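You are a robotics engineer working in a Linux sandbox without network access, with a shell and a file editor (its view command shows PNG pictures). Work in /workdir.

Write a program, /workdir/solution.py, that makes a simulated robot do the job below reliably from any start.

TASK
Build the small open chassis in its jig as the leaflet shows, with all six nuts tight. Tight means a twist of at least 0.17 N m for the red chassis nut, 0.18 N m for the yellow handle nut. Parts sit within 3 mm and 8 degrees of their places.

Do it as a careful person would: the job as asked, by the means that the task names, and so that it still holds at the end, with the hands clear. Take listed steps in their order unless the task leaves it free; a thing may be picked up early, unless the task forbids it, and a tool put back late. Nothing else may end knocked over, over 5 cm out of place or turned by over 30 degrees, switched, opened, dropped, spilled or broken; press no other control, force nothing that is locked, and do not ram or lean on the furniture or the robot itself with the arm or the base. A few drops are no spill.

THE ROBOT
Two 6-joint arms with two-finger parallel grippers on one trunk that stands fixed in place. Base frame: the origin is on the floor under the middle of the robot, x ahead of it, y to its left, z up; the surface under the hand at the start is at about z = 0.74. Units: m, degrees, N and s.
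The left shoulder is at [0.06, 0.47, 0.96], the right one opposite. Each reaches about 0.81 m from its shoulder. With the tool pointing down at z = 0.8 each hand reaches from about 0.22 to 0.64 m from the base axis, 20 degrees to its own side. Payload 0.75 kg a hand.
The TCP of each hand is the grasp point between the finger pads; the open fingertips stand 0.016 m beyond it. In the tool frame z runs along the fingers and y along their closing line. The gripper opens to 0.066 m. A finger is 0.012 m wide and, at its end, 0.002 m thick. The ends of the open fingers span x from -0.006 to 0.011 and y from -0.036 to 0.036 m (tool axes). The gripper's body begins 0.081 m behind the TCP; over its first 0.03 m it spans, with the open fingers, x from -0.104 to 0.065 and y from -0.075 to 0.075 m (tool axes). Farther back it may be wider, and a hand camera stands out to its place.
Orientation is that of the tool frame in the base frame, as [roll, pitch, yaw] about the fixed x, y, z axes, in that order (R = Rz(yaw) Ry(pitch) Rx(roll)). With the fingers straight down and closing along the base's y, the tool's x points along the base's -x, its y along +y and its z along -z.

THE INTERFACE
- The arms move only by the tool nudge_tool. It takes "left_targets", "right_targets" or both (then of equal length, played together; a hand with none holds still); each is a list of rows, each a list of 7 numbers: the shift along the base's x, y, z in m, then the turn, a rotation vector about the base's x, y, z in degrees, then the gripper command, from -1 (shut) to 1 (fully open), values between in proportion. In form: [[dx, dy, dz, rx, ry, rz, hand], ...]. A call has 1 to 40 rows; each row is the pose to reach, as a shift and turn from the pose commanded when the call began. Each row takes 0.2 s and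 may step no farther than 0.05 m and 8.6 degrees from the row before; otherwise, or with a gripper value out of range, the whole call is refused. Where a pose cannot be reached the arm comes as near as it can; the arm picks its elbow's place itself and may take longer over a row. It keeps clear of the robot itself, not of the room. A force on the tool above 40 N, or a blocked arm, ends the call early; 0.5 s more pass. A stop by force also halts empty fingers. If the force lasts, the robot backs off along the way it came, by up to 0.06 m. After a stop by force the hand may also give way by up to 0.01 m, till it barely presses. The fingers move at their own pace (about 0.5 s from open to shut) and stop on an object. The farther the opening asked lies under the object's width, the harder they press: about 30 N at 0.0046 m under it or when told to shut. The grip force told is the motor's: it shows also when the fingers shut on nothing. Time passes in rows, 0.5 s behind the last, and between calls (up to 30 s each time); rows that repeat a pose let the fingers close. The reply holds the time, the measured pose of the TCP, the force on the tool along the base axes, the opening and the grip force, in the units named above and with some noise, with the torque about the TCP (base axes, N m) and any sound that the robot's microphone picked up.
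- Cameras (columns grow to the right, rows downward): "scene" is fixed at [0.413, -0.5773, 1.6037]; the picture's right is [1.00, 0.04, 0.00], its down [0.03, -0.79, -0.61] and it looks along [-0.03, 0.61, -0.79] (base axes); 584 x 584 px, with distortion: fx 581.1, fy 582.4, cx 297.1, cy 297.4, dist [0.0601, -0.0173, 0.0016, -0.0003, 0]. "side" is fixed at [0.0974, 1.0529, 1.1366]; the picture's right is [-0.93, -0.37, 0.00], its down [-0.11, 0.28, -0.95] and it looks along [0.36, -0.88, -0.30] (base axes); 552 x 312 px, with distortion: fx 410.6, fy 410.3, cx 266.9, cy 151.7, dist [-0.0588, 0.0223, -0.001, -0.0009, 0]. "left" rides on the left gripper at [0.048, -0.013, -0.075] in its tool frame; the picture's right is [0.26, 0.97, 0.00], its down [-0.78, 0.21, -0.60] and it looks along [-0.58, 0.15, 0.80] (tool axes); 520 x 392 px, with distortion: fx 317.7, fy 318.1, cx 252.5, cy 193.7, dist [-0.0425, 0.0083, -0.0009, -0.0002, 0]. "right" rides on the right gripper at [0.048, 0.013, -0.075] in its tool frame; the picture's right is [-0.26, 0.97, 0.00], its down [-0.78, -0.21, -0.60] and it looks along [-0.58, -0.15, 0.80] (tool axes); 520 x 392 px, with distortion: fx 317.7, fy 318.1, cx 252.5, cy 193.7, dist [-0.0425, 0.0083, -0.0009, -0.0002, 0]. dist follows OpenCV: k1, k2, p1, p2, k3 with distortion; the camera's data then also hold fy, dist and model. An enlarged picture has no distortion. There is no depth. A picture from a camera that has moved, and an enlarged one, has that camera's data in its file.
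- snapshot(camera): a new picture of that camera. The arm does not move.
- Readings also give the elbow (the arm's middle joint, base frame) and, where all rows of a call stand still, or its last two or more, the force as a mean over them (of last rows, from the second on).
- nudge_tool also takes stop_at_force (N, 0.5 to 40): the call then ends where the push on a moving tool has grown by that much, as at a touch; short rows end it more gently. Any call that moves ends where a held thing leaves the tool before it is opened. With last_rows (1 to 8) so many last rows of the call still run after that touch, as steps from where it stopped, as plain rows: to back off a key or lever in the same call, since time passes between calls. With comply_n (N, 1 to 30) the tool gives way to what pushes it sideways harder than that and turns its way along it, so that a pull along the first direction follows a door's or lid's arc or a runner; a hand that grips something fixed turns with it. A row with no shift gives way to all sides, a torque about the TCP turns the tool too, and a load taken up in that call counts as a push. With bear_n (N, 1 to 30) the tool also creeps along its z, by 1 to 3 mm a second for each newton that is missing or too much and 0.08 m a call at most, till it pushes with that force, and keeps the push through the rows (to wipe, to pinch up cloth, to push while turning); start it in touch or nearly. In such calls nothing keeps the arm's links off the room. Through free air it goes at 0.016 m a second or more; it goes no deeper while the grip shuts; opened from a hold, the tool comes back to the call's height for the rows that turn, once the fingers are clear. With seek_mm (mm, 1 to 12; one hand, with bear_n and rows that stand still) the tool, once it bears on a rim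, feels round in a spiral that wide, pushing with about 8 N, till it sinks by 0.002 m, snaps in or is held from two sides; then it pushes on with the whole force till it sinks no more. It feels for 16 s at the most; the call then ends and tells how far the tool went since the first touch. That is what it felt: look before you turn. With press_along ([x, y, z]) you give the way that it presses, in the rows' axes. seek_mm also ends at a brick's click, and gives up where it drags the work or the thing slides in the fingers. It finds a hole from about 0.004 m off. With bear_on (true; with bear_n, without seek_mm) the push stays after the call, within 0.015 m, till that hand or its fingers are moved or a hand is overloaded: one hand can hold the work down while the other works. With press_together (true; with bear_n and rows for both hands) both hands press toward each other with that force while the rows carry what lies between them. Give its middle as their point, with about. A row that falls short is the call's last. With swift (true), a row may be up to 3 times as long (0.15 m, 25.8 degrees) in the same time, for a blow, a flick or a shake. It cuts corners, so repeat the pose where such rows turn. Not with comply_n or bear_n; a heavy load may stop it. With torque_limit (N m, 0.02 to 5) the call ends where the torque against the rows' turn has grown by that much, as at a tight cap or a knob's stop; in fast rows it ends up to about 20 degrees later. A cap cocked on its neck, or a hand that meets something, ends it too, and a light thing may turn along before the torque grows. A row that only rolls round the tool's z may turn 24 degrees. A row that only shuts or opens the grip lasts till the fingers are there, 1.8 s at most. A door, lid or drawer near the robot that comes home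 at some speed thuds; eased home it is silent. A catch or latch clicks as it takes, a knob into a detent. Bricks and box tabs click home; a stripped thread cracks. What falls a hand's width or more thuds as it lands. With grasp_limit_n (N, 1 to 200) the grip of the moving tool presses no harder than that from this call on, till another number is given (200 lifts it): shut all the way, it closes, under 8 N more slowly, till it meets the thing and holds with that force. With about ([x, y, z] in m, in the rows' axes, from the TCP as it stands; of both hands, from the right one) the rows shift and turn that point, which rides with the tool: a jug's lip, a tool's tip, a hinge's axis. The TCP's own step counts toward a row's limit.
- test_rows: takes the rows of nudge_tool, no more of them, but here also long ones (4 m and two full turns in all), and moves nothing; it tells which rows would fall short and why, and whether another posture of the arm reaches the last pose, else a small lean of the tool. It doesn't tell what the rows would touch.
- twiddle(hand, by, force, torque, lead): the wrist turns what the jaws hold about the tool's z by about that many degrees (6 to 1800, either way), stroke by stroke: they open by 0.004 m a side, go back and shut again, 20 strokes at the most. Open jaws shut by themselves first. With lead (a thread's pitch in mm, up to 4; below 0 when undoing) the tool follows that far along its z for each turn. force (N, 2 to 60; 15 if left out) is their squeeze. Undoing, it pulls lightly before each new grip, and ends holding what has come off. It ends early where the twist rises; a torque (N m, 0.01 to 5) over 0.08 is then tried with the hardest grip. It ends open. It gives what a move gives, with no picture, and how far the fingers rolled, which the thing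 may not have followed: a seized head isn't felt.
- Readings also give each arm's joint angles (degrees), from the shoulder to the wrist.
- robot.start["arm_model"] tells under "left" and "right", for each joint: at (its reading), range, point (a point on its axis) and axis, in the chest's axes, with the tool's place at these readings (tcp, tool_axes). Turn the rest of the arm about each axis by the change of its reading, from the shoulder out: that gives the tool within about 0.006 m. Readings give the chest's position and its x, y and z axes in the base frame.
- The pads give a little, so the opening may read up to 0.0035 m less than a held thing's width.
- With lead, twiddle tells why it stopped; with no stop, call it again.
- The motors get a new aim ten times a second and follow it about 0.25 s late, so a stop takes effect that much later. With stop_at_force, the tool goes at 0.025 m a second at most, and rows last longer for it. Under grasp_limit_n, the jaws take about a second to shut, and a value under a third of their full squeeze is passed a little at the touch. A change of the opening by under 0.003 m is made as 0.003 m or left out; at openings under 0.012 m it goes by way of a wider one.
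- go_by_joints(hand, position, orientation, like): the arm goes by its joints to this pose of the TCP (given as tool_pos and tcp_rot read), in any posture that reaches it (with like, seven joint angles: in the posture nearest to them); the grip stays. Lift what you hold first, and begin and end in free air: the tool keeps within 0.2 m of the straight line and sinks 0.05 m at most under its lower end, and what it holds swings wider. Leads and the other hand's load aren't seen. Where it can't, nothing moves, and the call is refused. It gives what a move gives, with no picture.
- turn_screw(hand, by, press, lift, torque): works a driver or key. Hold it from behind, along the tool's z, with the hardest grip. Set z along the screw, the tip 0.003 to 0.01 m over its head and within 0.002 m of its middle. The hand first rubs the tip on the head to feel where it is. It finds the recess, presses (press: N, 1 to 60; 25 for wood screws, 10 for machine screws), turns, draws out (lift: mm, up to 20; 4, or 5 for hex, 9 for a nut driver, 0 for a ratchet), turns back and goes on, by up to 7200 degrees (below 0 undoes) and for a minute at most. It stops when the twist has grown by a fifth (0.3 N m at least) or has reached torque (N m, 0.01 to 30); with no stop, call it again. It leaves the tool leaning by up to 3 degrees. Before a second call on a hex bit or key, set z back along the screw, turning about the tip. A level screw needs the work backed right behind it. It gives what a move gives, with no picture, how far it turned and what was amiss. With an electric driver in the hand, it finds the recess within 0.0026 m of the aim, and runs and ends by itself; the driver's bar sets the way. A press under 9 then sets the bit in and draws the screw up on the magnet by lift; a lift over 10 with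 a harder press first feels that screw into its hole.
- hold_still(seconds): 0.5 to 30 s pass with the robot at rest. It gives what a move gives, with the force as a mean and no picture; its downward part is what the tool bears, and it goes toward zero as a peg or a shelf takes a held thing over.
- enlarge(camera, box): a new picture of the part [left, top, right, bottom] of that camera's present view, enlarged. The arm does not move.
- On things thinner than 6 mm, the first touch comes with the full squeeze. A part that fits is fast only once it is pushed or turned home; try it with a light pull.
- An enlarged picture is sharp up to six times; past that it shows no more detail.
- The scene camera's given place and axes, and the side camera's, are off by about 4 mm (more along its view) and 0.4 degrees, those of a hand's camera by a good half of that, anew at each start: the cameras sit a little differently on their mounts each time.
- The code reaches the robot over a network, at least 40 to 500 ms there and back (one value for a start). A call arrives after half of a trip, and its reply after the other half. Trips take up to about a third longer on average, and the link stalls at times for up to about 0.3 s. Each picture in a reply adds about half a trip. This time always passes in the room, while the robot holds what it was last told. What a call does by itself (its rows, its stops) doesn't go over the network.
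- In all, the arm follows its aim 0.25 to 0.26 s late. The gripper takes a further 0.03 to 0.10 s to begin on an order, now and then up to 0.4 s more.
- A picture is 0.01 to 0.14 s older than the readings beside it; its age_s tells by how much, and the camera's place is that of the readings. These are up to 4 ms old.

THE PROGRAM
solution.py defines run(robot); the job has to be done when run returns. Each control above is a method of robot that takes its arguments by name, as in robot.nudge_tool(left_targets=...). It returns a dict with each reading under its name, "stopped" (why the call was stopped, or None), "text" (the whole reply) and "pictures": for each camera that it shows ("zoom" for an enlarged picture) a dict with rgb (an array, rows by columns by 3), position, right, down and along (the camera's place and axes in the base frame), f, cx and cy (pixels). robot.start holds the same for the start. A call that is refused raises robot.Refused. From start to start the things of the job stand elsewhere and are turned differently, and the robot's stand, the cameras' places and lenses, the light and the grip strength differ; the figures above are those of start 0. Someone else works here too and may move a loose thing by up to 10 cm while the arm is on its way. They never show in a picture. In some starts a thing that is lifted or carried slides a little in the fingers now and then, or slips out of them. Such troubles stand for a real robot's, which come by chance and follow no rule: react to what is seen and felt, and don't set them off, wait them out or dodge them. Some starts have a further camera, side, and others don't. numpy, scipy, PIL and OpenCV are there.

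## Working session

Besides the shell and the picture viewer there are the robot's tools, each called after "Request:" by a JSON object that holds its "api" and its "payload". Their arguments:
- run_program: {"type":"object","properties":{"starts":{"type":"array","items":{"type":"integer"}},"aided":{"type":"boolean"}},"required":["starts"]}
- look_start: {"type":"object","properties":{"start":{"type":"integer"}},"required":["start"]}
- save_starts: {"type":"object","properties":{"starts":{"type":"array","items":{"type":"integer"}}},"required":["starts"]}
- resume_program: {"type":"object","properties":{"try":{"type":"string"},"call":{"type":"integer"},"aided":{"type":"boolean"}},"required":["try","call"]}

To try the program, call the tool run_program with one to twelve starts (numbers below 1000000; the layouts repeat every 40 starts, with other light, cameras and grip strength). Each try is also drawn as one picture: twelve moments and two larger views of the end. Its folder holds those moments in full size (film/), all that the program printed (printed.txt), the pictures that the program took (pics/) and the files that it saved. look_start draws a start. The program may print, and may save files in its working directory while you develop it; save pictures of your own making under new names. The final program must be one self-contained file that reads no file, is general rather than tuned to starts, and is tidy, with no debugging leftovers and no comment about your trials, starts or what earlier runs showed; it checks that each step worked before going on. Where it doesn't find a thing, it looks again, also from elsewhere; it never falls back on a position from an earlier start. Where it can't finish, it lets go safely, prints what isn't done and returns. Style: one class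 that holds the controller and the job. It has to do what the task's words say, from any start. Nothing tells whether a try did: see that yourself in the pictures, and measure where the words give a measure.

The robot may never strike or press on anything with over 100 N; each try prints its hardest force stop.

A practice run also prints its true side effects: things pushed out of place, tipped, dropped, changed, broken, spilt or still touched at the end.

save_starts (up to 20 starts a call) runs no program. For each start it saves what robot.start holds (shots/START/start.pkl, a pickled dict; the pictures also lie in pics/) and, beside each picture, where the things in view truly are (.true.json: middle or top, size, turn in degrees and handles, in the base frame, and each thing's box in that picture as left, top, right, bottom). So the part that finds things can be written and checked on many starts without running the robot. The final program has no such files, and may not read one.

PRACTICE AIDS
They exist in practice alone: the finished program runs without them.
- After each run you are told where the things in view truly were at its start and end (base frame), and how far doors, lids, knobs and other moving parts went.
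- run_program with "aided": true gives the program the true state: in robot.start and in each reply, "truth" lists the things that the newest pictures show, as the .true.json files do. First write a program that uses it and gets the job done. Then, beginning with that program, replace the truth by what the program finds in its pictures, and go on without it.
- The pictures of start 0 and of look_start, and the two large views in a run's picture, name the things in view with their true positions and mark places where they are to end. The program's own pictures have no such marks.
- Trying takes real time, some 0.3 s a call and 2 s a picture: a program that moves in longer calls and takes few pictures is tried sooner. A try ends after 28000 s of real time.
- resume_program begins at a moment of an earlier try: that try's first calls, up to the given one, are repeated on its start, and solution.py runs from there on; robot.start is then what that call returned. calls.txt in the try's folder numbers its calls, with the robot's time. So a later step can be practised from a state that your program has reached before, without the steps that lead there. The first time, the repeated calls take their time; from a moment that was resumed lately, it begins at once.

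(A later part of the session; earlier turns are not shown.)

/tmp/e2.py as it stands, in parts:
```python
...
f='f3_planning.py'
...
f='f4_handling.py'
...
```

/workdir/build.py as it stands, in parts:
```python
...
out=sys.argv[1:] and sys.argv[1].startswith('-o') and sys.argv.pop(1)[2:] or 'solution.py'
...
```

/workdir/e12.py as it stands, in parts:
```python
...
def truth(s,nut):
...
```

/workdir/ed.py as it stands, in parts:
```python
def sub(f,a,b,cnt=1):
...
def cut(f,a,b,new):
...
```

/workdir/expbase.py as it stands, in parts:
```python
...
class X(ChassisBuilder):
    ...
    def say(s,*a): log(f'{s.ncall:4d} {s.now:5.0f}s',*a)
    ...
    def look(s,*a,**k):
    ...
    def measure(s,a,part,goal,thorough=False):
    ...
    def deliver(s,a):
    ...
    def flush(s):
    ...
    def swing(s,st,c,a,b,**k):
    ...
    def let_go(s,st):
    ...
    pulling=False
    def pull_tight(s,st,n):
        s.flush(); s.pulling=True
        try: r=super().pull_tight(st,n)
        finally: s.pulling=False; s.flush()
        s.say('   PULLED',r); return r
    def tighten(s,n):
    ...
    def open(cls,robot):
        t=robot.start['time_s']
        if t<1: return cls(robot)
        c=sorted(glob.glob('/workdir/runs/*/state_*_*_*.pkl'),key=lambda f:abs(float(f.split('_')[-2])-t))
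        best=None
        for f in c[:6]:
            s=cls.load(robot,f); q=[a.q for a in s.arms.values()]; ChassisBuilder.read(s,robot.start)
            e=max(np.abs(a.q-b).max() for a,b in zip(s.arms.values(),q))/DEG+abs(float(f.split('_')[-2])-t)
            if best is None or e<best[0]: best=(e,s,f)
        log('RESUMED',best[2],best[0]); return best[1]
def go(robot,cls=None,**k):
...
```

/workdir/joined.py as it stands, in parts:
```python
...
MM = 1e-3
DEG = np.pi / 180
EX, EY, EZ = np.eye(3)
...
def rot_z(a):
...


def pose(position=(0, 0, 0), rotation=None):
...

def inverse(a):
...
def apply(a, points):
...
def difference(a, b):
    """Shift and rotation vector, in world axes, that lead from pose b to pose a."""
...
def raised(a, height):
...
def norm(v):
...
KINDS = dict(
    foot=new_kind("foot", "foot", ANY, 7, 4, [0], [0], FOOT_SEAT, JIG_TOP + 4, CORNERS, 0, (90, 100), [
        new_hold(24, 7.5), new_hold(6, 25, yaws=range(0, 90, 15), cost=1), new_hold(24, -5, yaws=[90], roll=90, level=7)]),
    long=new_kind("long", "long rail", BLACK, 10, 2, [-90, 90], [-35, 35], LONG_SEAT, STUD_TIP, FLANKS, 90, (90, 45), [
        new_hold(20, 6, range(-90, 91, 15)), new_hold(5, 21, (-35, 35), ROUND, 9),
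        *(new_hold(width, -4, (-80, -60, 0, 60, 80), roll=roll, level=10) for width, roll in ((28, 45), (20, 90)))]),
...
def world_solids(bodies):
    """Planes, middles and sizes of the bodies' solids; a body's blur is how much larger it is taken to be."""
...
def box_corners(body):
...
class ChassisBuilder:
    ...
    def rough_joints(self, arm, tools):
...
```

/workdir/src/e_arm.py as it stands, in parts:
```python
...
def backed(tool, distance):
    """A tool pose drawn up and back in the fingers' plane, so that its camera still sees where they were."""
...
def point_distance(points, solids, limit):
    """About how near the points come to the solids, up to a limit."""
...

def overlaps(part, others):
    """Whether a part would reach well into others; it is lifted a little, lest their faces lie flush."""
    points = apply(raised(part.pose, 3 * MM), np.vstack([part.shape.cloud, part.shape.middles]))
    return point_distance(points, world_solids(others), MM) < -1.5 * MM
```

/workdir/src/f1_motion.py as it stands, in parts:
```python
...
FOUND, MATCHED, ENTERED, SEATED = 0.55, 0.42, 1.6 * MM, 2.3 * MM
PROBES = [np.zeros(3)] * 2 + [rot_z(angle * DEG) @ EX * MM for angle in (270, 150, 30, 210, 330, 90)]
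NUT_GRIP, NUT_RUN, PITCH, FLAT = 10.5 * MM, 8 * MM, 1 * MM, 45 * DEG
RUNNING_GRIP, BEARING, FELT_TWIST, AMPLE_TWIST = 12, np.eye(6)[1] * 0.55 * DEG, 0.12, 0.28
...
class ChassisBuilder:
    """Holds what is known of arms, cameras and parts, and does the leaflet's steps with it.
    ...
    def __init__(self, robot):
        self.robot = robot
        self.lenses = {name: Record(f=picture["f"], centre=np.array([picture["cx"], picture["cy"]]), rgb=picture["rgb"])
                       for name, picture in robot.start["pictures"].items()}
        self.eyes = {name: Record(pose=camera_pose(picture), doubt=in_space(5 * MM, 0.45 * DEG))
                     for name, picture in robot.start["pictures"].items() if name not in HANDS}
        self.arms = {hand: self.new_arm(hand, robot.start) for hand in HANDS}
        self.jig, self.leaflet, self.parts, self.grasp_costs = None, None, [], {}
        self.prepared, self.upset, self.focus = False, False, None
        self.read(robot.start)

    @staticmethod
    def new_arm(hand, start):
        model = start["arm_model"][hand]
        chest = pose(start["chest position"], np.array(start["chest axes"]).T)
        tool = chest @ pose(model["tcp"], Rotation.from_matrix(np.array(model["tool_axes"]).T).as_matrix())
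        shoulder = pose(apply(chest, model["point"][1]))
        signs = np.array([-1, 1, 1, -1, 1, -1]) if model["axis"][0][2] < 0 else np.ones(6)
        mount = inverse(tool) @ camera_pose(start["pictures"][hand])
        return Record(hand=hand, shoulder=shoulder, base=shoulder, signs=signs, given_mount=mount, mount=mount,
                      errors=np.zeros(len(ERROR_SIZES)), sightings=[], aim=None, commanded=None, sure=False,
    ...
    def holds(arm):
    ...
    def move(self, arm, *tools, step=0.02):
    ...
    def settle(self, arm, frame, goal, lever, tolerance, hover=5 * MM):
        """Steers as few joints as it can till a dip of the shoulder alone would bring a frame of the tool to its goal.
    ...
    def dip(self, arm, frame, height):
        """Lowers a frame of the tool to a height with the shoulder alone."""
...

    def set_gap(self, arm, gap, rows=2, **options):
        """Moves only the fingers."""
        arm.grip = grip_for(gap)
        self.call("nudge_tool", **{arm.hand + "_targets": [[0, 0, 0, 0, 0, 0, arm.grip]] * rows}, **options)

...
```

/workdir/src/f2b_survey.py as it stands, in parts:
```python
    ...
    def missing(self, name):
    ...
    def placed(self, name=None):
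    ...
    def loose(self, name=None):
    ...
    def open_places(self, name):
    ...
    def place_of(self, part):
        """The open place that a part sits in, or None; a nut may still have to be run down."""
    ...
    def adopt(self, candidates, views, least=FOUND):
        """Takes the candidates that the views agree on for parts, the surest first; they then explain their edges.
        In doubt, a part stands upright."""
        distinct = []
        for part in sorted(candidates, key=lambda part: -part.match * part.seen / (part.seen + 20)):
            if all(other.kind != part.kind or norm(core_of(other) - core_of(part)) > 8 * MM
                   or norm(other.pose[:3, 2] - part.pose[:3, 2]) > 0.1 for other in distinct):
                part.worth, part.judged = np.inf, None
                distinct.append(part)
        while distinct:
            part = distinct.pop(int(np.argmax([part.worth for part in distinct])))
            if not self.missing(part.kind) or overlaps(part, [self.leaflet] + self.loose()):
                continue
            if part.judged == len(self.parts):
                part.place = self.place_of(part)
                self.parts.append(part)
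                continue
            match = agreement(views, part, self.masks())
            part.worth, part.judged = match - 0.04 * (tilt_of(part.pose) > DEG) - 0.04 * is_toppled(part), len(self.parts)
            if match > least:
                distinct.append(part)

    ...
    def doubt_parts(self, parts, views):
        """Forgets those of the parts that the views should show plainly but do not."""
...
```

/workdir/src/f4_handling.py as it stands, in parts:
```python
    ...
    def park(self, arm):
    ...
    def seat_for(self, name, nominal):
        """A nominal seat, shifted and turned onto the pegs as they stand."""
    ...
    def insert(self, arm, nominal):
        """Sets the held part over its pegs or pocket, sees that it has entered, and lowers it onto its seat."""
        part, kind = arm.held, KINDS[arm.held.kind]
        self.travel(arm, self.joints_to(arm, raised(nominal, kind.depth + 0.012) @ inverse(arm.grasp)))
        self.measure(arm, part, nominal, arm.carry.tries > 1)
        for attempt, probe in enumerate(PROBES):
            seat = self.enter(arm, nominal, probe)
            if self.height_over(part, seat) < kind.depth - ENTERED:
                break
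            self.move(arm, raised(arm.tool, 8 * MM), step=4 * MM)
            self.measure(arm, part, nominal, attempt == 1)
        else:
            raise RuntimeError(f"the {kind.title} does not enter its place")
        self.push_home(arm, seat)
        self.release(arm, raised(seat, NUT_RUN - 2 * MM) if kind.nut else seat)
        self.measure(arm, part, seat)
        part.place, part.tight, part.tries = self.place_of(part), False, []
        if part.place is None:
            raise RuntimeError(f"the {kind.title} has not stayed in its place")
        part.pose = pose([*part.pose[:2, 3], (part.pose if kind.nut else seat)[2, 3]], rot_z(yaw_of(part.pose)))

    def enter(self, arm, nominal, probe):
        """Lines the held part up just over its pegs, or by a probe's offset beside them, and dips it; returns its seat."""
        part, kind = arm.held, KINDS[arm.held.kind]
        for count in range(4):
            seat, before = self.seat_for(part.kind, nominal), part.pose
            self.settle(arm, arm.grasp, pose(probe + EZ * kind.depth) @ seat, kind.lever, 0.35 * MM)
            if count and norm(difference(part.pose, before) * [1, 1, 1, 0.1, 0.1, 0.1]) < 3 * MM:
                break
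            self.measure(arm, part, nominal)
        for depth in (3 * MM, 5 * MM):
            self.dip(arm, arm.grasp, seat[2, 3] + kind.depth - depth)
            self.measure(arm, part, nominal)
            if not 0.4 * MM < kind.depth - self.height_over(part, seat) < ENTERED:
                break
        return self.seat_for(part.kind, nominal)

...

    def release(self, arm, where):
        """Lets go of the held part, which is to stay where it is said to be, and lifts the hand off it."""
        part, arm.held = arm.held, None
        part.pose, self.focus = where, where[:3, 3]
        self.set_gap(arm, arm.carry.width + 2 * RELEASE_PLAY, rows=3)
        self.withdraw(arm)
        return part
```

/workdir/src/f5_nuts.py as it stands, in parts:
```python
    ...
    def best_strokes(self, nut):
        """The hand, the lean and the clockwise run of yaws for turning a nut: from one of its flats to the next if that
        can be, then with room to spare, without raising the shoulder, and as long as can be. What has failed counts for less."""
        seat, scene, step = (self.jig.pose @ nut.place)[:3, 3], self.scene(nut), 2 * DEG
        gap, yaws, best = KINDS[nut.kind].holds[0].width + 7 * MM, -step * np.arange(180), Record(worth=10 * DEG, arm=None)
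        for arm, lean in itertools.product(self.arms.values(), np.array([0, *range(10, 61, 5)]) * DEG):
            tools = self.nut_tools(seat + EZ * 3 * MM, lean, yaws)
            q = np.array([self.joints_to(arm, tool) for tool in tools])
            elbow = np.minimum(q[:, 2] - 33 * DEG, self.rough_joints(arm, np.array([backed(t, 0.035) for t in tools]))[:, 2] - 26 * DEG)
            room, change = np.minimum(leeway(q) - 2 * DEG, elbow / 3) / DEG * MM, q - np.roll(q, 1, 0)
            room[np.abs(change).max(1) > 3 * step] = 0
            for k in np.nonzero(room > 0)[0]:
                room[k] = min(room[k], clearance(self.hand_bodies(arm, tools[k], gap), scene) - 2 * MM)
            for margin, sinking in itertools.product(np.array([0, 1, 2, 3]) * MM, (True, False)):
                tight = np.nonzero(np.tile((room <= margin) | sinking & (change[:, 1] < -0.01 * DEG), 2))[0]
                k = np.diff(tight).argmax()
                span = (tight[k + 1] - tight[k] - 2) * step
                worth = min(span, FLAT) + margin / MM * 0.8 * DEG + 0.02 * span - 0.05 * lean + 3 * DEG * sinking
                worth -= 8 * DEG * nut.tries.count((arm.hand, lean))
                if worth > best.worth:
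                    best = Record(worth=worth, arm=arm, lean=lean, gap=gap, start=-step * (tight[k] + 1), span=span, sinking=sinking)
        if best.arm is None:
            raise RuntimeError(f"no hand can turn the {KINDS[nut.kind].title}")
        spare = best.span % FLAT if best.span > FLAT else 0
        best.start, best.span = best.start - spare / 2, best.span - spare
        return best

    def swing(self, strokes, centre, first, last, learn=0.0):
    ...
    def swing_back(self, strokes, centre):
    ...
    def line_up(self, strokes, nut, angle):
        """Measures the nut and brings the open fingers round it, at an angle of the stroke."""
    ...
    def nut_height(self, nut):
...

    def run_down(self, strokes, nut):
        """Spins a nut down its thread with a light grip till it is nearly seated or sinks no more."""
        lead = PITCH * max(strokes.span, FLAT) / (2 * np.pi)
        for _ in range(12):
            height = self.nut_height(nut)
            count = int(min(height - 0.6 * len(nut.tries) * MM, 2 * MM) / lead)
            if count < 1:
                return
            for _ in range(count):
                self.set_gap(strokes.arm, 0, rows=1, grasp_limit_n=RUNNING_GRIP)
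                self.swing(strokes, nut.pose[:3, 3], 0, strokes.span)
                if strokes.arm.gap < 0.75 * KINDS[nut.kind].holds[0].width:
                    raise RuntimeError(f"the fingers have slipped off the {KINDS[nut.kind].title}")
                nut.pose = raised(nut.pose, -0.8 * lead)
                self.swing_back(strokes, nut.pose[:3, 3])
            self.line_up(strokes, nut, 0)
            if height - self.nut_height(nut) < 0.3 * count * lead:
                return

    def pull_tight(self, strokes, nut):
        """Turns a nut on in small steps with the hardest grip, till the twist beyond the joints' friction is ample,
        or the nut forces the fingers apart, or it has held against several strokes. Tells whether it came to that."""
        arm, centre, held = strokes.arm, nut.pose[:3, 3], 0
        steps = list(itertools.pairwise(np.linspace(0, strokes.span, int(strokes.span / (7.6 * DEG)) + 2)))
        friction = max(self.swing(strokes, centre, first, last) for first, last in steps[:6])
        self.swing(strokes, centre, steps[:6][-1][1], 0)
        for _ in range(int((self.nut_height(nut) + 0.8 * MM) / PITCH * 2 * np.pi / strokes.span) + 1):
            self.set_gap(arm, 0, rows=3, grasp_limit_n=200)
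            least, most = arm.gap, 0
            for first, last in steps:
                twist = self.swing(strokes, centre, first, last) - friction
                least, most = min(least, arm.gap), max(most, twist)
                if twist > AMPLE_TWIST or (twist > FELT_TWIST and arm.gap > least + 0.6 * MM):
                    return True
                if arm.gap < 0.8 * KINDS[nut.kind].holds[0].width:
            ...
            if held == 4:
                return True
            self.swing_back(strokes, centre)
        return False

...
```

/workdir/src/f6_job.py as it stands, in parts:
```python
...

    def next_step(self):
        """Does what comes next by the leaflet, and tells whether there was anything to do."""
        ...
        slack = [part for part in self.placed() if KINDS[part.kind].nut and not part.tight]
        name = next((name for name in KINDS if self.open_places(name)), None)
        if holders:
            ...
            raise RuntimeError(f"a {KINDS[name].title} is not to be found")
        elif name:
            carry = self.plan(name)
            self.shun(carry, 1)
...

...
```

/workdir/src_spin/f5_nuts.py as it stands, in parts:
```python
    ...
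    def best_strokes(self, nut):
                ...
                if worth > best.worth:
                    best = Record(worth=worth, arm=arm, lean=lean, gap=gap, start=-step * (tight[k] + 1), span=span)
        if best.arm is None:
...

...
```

```bash
cd /workdir; cat > /tmp/e.py <<'E'
import sys; sys.path.insert(0,'/workdir')
from ed import *
cut('e_arm.py','def overlaps(',None,'''def overlaps(part, others, pegged=False):
    """Whether a part would reach well into others; it is lifted a little, lest their faces lie flush.
    Pegged others may pass through its middle."""
    points = part.shape.cloud if pegged else np.vstack([part.shape.cloud, part.shape.middles])
    return bool(others) and point_distance(apply(raised(part.pose, 3 * MM), points), world_solids(others), MM) < -1.5 * MM


''')
sub('f2b_survey.py','''            if not self.missing(part.kind) or overlaps(part, [self.leaflet] + self.loose()):
''','''            if (not self.missing(part.kind) or overlaps(part, [self.leaflet] + self.loose())
                    or self.place_of(part) is None and overlaps(part, self.placed(), pegged=True)):
''')
sub('f1_motion.py','''    def set_gap(self''','''    def wriggle(self, arm, frame, goal, lever, size):
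        """Presses a frame of the tool toward a goal that lies under it, shifting and turning it by a size each way."""
        corners = size * np.array([[1, 1, 1], [-1, 1, -1], [-1, -1, 1], [1, -1, -1], [0, 0, 0]])
        self.move(arm, *(goal @ pose([x, y, 0], rot_z(turn / (lever + 0.03))) @ inverse(frame) for x, y, turn in corners), step=4 * MM)

    def set_gap(self''')
cut('f4_handling.py','''        for attempt, probe in enumerate(PROBES):''','''        self.measure(arm, part, seat)
        part.place''','''        for attempt, probe in enumerate(PROBES):
            if self.enter(arm, nominal, probe, attempt > 0):
                break
            self.move(arm, raised(arm.tool, 8 * MM), step=4 * MM)
            self.measure(arm, part, nominal, attempt == 1)
        else:
            raise RuntimeError(f"the {kind.title} does not enter its place")
        seat = self.seat_for(part.kind, nominal)
        self.push_home(arm, raised(seat, NUT_RUN - 1.5 * MM) if kind.nut else self.home_for(part.kind, nominal))
        self.release(arm, raised(seat, NUT_RUN - 2 * MM) if kind.nut else seat)
''')
cut('f4_handling.py','    def enter(self','    def release(','''    def enter(self, arm, nominal, probe, rubbing):
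        """Lines the held part up just over its pegs, or by a probe's offset beside them, dips it, and may rub it about on
        their tips. Tells whether it has entered."""
        part, kind = arm.held, KINDS[arm.held.kind]
        for count in range(4):
            tips, before = raised(self.seat_for(part.kind, nominal), kind.depth), part.pose
            self.settle(arm, arm.grasp, pose(probe) @ tips, kind.lever, 0.35 * MM)
            if count and norm(difference(part.pose, before) * [1, 1, 1, 0.1, 0.1, 0.1]) < 3 * MM:
                break
            self.measure(arm, part, nominal)
        for depth in (3 * MM, 5 * MM):
            self.dip(arm, arm.grasp, tips[2, 3] - depth)
            self.measure(arm, part, nominal)
            if not -ENTERED < self.height_over(part, tips) < -0.4 * MM:
                break
        if rubbing and self.height_over(part, tips) > -ENTERED:
            self.wriggle(arm, arm.grasp, raised(tips, -5 * MM), kind.lever, 2 * MM)
            self.measure(arm, part, nominal)
        return self.height_over(part, tips) < -ENTERED

    def push_home(self, arm, home):
        """Slides the held part down its pegs; where it catches, it is wriggled and pressed ever harder."""
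        part, kind = arm.held, KINDS[arm.held.kind]
        for attempt in range(6):
            height, effort = self.height_over(part, home), min(attempt, 3) * MM
            if height > 1.2 * MM:
                if attempt:
                    self.wriggle(arm, arm.grasp, raised(home, height - 2 * MM - effort), kind.lever, effort)
                self.move(arm, raised(home, -1.5 * MM - effort) @ inverse(arm.grasp), step=6 * MM)
                self.measure(arm, part, home)
            if self.height_over(part, home) <= min(1.2 * MM + 0.3 * effort, SEATED):
                return
        raise RuntimeError(f"the {kind.title} does not go down onto its seat")

''')
sub('f4_handling.py','''    @staticmethod
    def height_over(''','''    def home_for(self, name, nominal):
        """Where a part is to end. A second rail is set off like the first, so that their pegs keep their distance."""
        kind, across = KINDS[name], nominal[:3, 1]
        twins = self.placed(name) if len(kind.holes) > 1 and len(kind.pegs) else []
        return pose(1.3 * across * sum(across @ (twin.pose - self.jig.pose @ twin.place)[:3, 3] for twin in twins)) @ nominal

    @staticmethod
    def height_over(''')
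sub('f4_handling.py','min(1.2 * MM + 0.3 * effort, SEATED)','1.2 * MM + 0.3 * effort')
sub('f5_nuts.py','''        can be, then with room to spare, without raising the shoulder, and as long as can be. What has failed counts for less."""''',
'''        can be, then with room to spare, without raising the shoulder, and as long as can be. What has failed counts for less.
        A stretched arm jitters, so the long strokes of an upright hand need a well bent elbow."""''')
sub('f5_nuts.py','''            elbow = np.minimum(q[:, 2] - 33 * DEG, self.rough_joints(arm, np.array([backed(t, 0.035) for t in tools]))[:, 2] - 26 * DEG)
''','''            q_above = self.rough_joints(arm, np.array([backed(tool, 0.035) for tool in tools]))
            elbow = np.minimum(q[:, 2] - (33 if lean else 46) * DEG, q_above[:, 2] - 26 * DEG)
''')
sub('f5_nuts.py',', span=span, sinking=sinking)',', span=span)')
cut('f5_nuts.py','    def run_down(','    def pull_tight(','''    def run_down(self, strokes, nut):
        """Spins a nut down its thread with a light grip till it is nearly seated or sinks no more."""
        stalls = 0
        while stalls < 3:
            height = self.nut_height(nut)
            count = int(min(height - 0.6 * len(nut.tries) * MM, 2 * MM) / strokes.lead)
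            if count < 1:
                return
            for _ in range(count):
                self.set_gap(strokes.arm, 0, rows=1, grasp_limit_n=RUNNING_GRIP)
                self.swing(strokes, nut.pose[:3, 3], 0, strokes.span)
                if strokes.arm.gap < 0.75 * KINDS[nut.kind].holds[0].width:
                    raise RuntimeError(f"the fingers have slipped off the {KINDS[nut.kind].title}")
                nut.pose = raised(nut.pose, -0.8 * strokes.lead)
                self.swing_back(strokes, nut.pose[:3, 3])
            self.line_up(strokes, nut, 0)
            if height - self.nut_height(nut) < 0.3 * count * strokes.lead:
                if self.nut_height(nut) < SEATED:
                    return
                stalls += 1
                self.shake_down(strokes, nut)

    def shake_down(self, strokes, nut):
        """Wriggles a nut while bearing on it, so that it finds its thread, and a lifted foot its pocket."""
        arm, centre = strokes.arm, pose(nut.pose[:3, 3])
        self.set_gap(arm, 0, rows=3, grasp_limit_n=200)
        self.wriggle(arm, inverse(arm.tool) @ centre, raised(centre, -5 * MM), 0, 4 * MM)
        self.let_go(strokes)
        self.line_up(strokes, nut, 0)

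''')
sub('f5_nuts.py','''        best.start, best.span = best.start - spare / 2, best.span - spare
''','''        best.start, best.span = best.start - spare / 2, best.span - spare
        best.lead = PITCH * max(best.span, FLAT) / (2 * np.pi)
''')
sub('f5_nuts.py','''        arm, centre, held = strokes.arm, nut.pose[:3, 3], 0
''','''        arm, centre, held = strokes.arm, nut.pose[:3, 3], 0
''')
sub('f5_nuts.py','''            self.swing_back(strokes, centre)
        return False''','''            nut.pose = raised(nut.pose, -np.clip(self.nut_height(nut), 0, 0.8 * strokes.lead))
            centre = nut.pose[:3, 3]
            self.swing_back(strokes, centre)
        return False''')
sub('f1_motion.py','''        self.prepared, self.upset, self.focus = False, False, None''','''        self.prepared, self.upset, self.focus, self.inspected = False, False, None, set()''')
sub('f6_job.py','''    def next_step(self):''','''    def inspect(self, name):
        """Ends a step of the leaflet: with the hands out of the way, the fixed cameras must show its parts in their places."""
        for arm in self.arms.values():
            self.park(arm)
        self.inspected.add(name)
        self.focus, corners = self.jig.pose[:3, 3], [box_corners(part) for part in self.placed(name)]
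        self.doubt_parts(self.placed(name), [self.look(camera, corners) for camera in self.eyes])
        if self.open_places(name):
            raise RuntimeError(f"a {KINDS[name].title} is not in its place")

    def next_step(self):''')
cut('f6_job.py','''        name = next((name for name in KINDS if self.open_places(name)), None)''','''        elif name:
            carry''','''        name = next((name for name in KINDS if self.open_places(name) or name not in self.inspected), None)
        if holders:
            self.deliver(holders[0])
        elif slack:
            self.tighten(slack[0])
        elif name and not self.open_places(name):
            self.inspect(name)
        elif name and not self.loose(name):
            raise RuntimeError(f"a {KINDS[name].title} is not to be found")
''')
E
python3 /tmp/e.py; cat >> expbase.py <<'E'
def _inspect(s,name):
    g=globals(); old=g['agreement']; out=[]
    def spy(*a,**k): r=old(*a,**k); out.append('%.2f'%r); return r
    g['agreement']=spy
    try: ChassisBuilder.inspect(s,name)
    finally: g['agreement']=old; s.say('INSPECT',name,len(s.eyes),*out)
def _wriggle(s,*a):
    s.flush(); ChassisBuilder.wriggle(s,*a); s.say('    wriggled')
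X.inspect,X.wriggle=_inspect,_wriggle
E
sed -i 's/        for p in s.parts: p.tries=p.tries if.*/        s.inspected=getattr(s,"inspected",{n for n in KINDS if not s.open_places(n)})/' expbase.py; cat build.py; grep -n "truth" -r exp9.py | head -5; cat shots/0/pics/*scene.true.json 2>/dev/null | head -c 600
```

```text
#!/usr/bin/env python3
"""build.py [extra files]: joins src/*.py and the extras into solution.py"""
import glob,sys
parts=[open(f).read() for f in sorted(glob.glob('/workdir/src/*.py'))]
out=sys.argv[1:] and sys.argv[1].startswith('-o') and sys.argv.pop(1)[2:] or 'solution.py'
parts+=['\n\n'+open(f).read() for f in sys.argv[1:]]
open('/workdir/'+out,'w').write(''.join(parts))
{"time_s": 0.0, "things": [{"name": "chassis foot", "centre": [0.298, 0.329, 0.773], "size": [0.024, 0.024, 0.067], "yaw": -86.0, "tilt": 0, "foot_top_z": [0.74, 0.807], "box": [253, 186, 265, 214]}, {"name": "chassis foot", "centre": [0.303, 0.027, 0.773], "size": [0.024, 0.024, 0.067], "yaw": 134.0, "tilt": 0, "foot_top_z": [0.74, 0.807], "box": [239, 304, 258, 334]}, {"name": "chassis foot", "centre": [0.352, 0.258, 0.773], "size": [0.024, 0.024, 0.067], "yaw": -58.0, "tilt": 0, "foot_top_z": [0.74, 0.807], "box": [275, 211, 291, 241]}, {"name": "chassis foot", "centre": [0.533, -0.024, 0.7
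```

```bash
cd /workdir; python3 - <<'E'
from ed import *
sub('f5_nuts.py','raised(centre, -5 * MM), 0, 4 * MM)','raised(centre, -5 * MM), 0.05, 4 * MM)')
E
cat > e18.py <<'E'
class T(X):
    lifts=0
    def read(s,r):
        super().read(r); s.truth=r.get('truth') or s.truth
    def feet(s,nut):
        t=s.truth['things'] if isinstance(s.truth,dict) else s.truth
        c=(s.jig.pose@nut.place)[:2,3]
        return [(f['centre'],f['yaw'],f.get('tilt')) for f in t if f['name']=='chassis foot' and norm(np.array(f['centre'][:2])-c)<0.03]
    def line_up(s,st,nut,a):
        super().line_up(st,nut,a); s.truth=s.robot.snapshot(camera='scene').get('truth') or s.truth; s.ncall+=1; s.say('FOOT',s.feet(nut))
    def run_down(s,st,nut):
        s.lifts=(1 if st.lean==0 else 2)*(len(nut.tries)==1); super().run_down(st,nut)
    def swing(s,st,c,a,b,**k):
        if s.lifts and st.arm.grip==-1:
            s.lifts-=1; c=c+EZ*0.012; s.felt=s.felt+['LIFT']
        return super().swing(st,c,a,b,**k)
def run(robot):
    go(robot,T,until='carrier',MAXSET=4,TMAX=3000)
E
python3 build.py devtools.py expbase.py e18.py; python3 -c "import solution"; OMP_NUM_THREADS=1 python3 p1.py 0 | tail -12 | cut -c1-200
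```

```text
0 [475. 145.] 37 park [90, -60] | foot l1.5/l20/q99,55s l0.5/l-0/q118,61 l0.5/l-0/q136,68 l3.0/l35/q55,127s | long l0.3/l10/q114,58 l0.1/l-0/q109,85 | cross l0.5/l10/q112,60 l0.5/l10/q96,100 | red l0.
```

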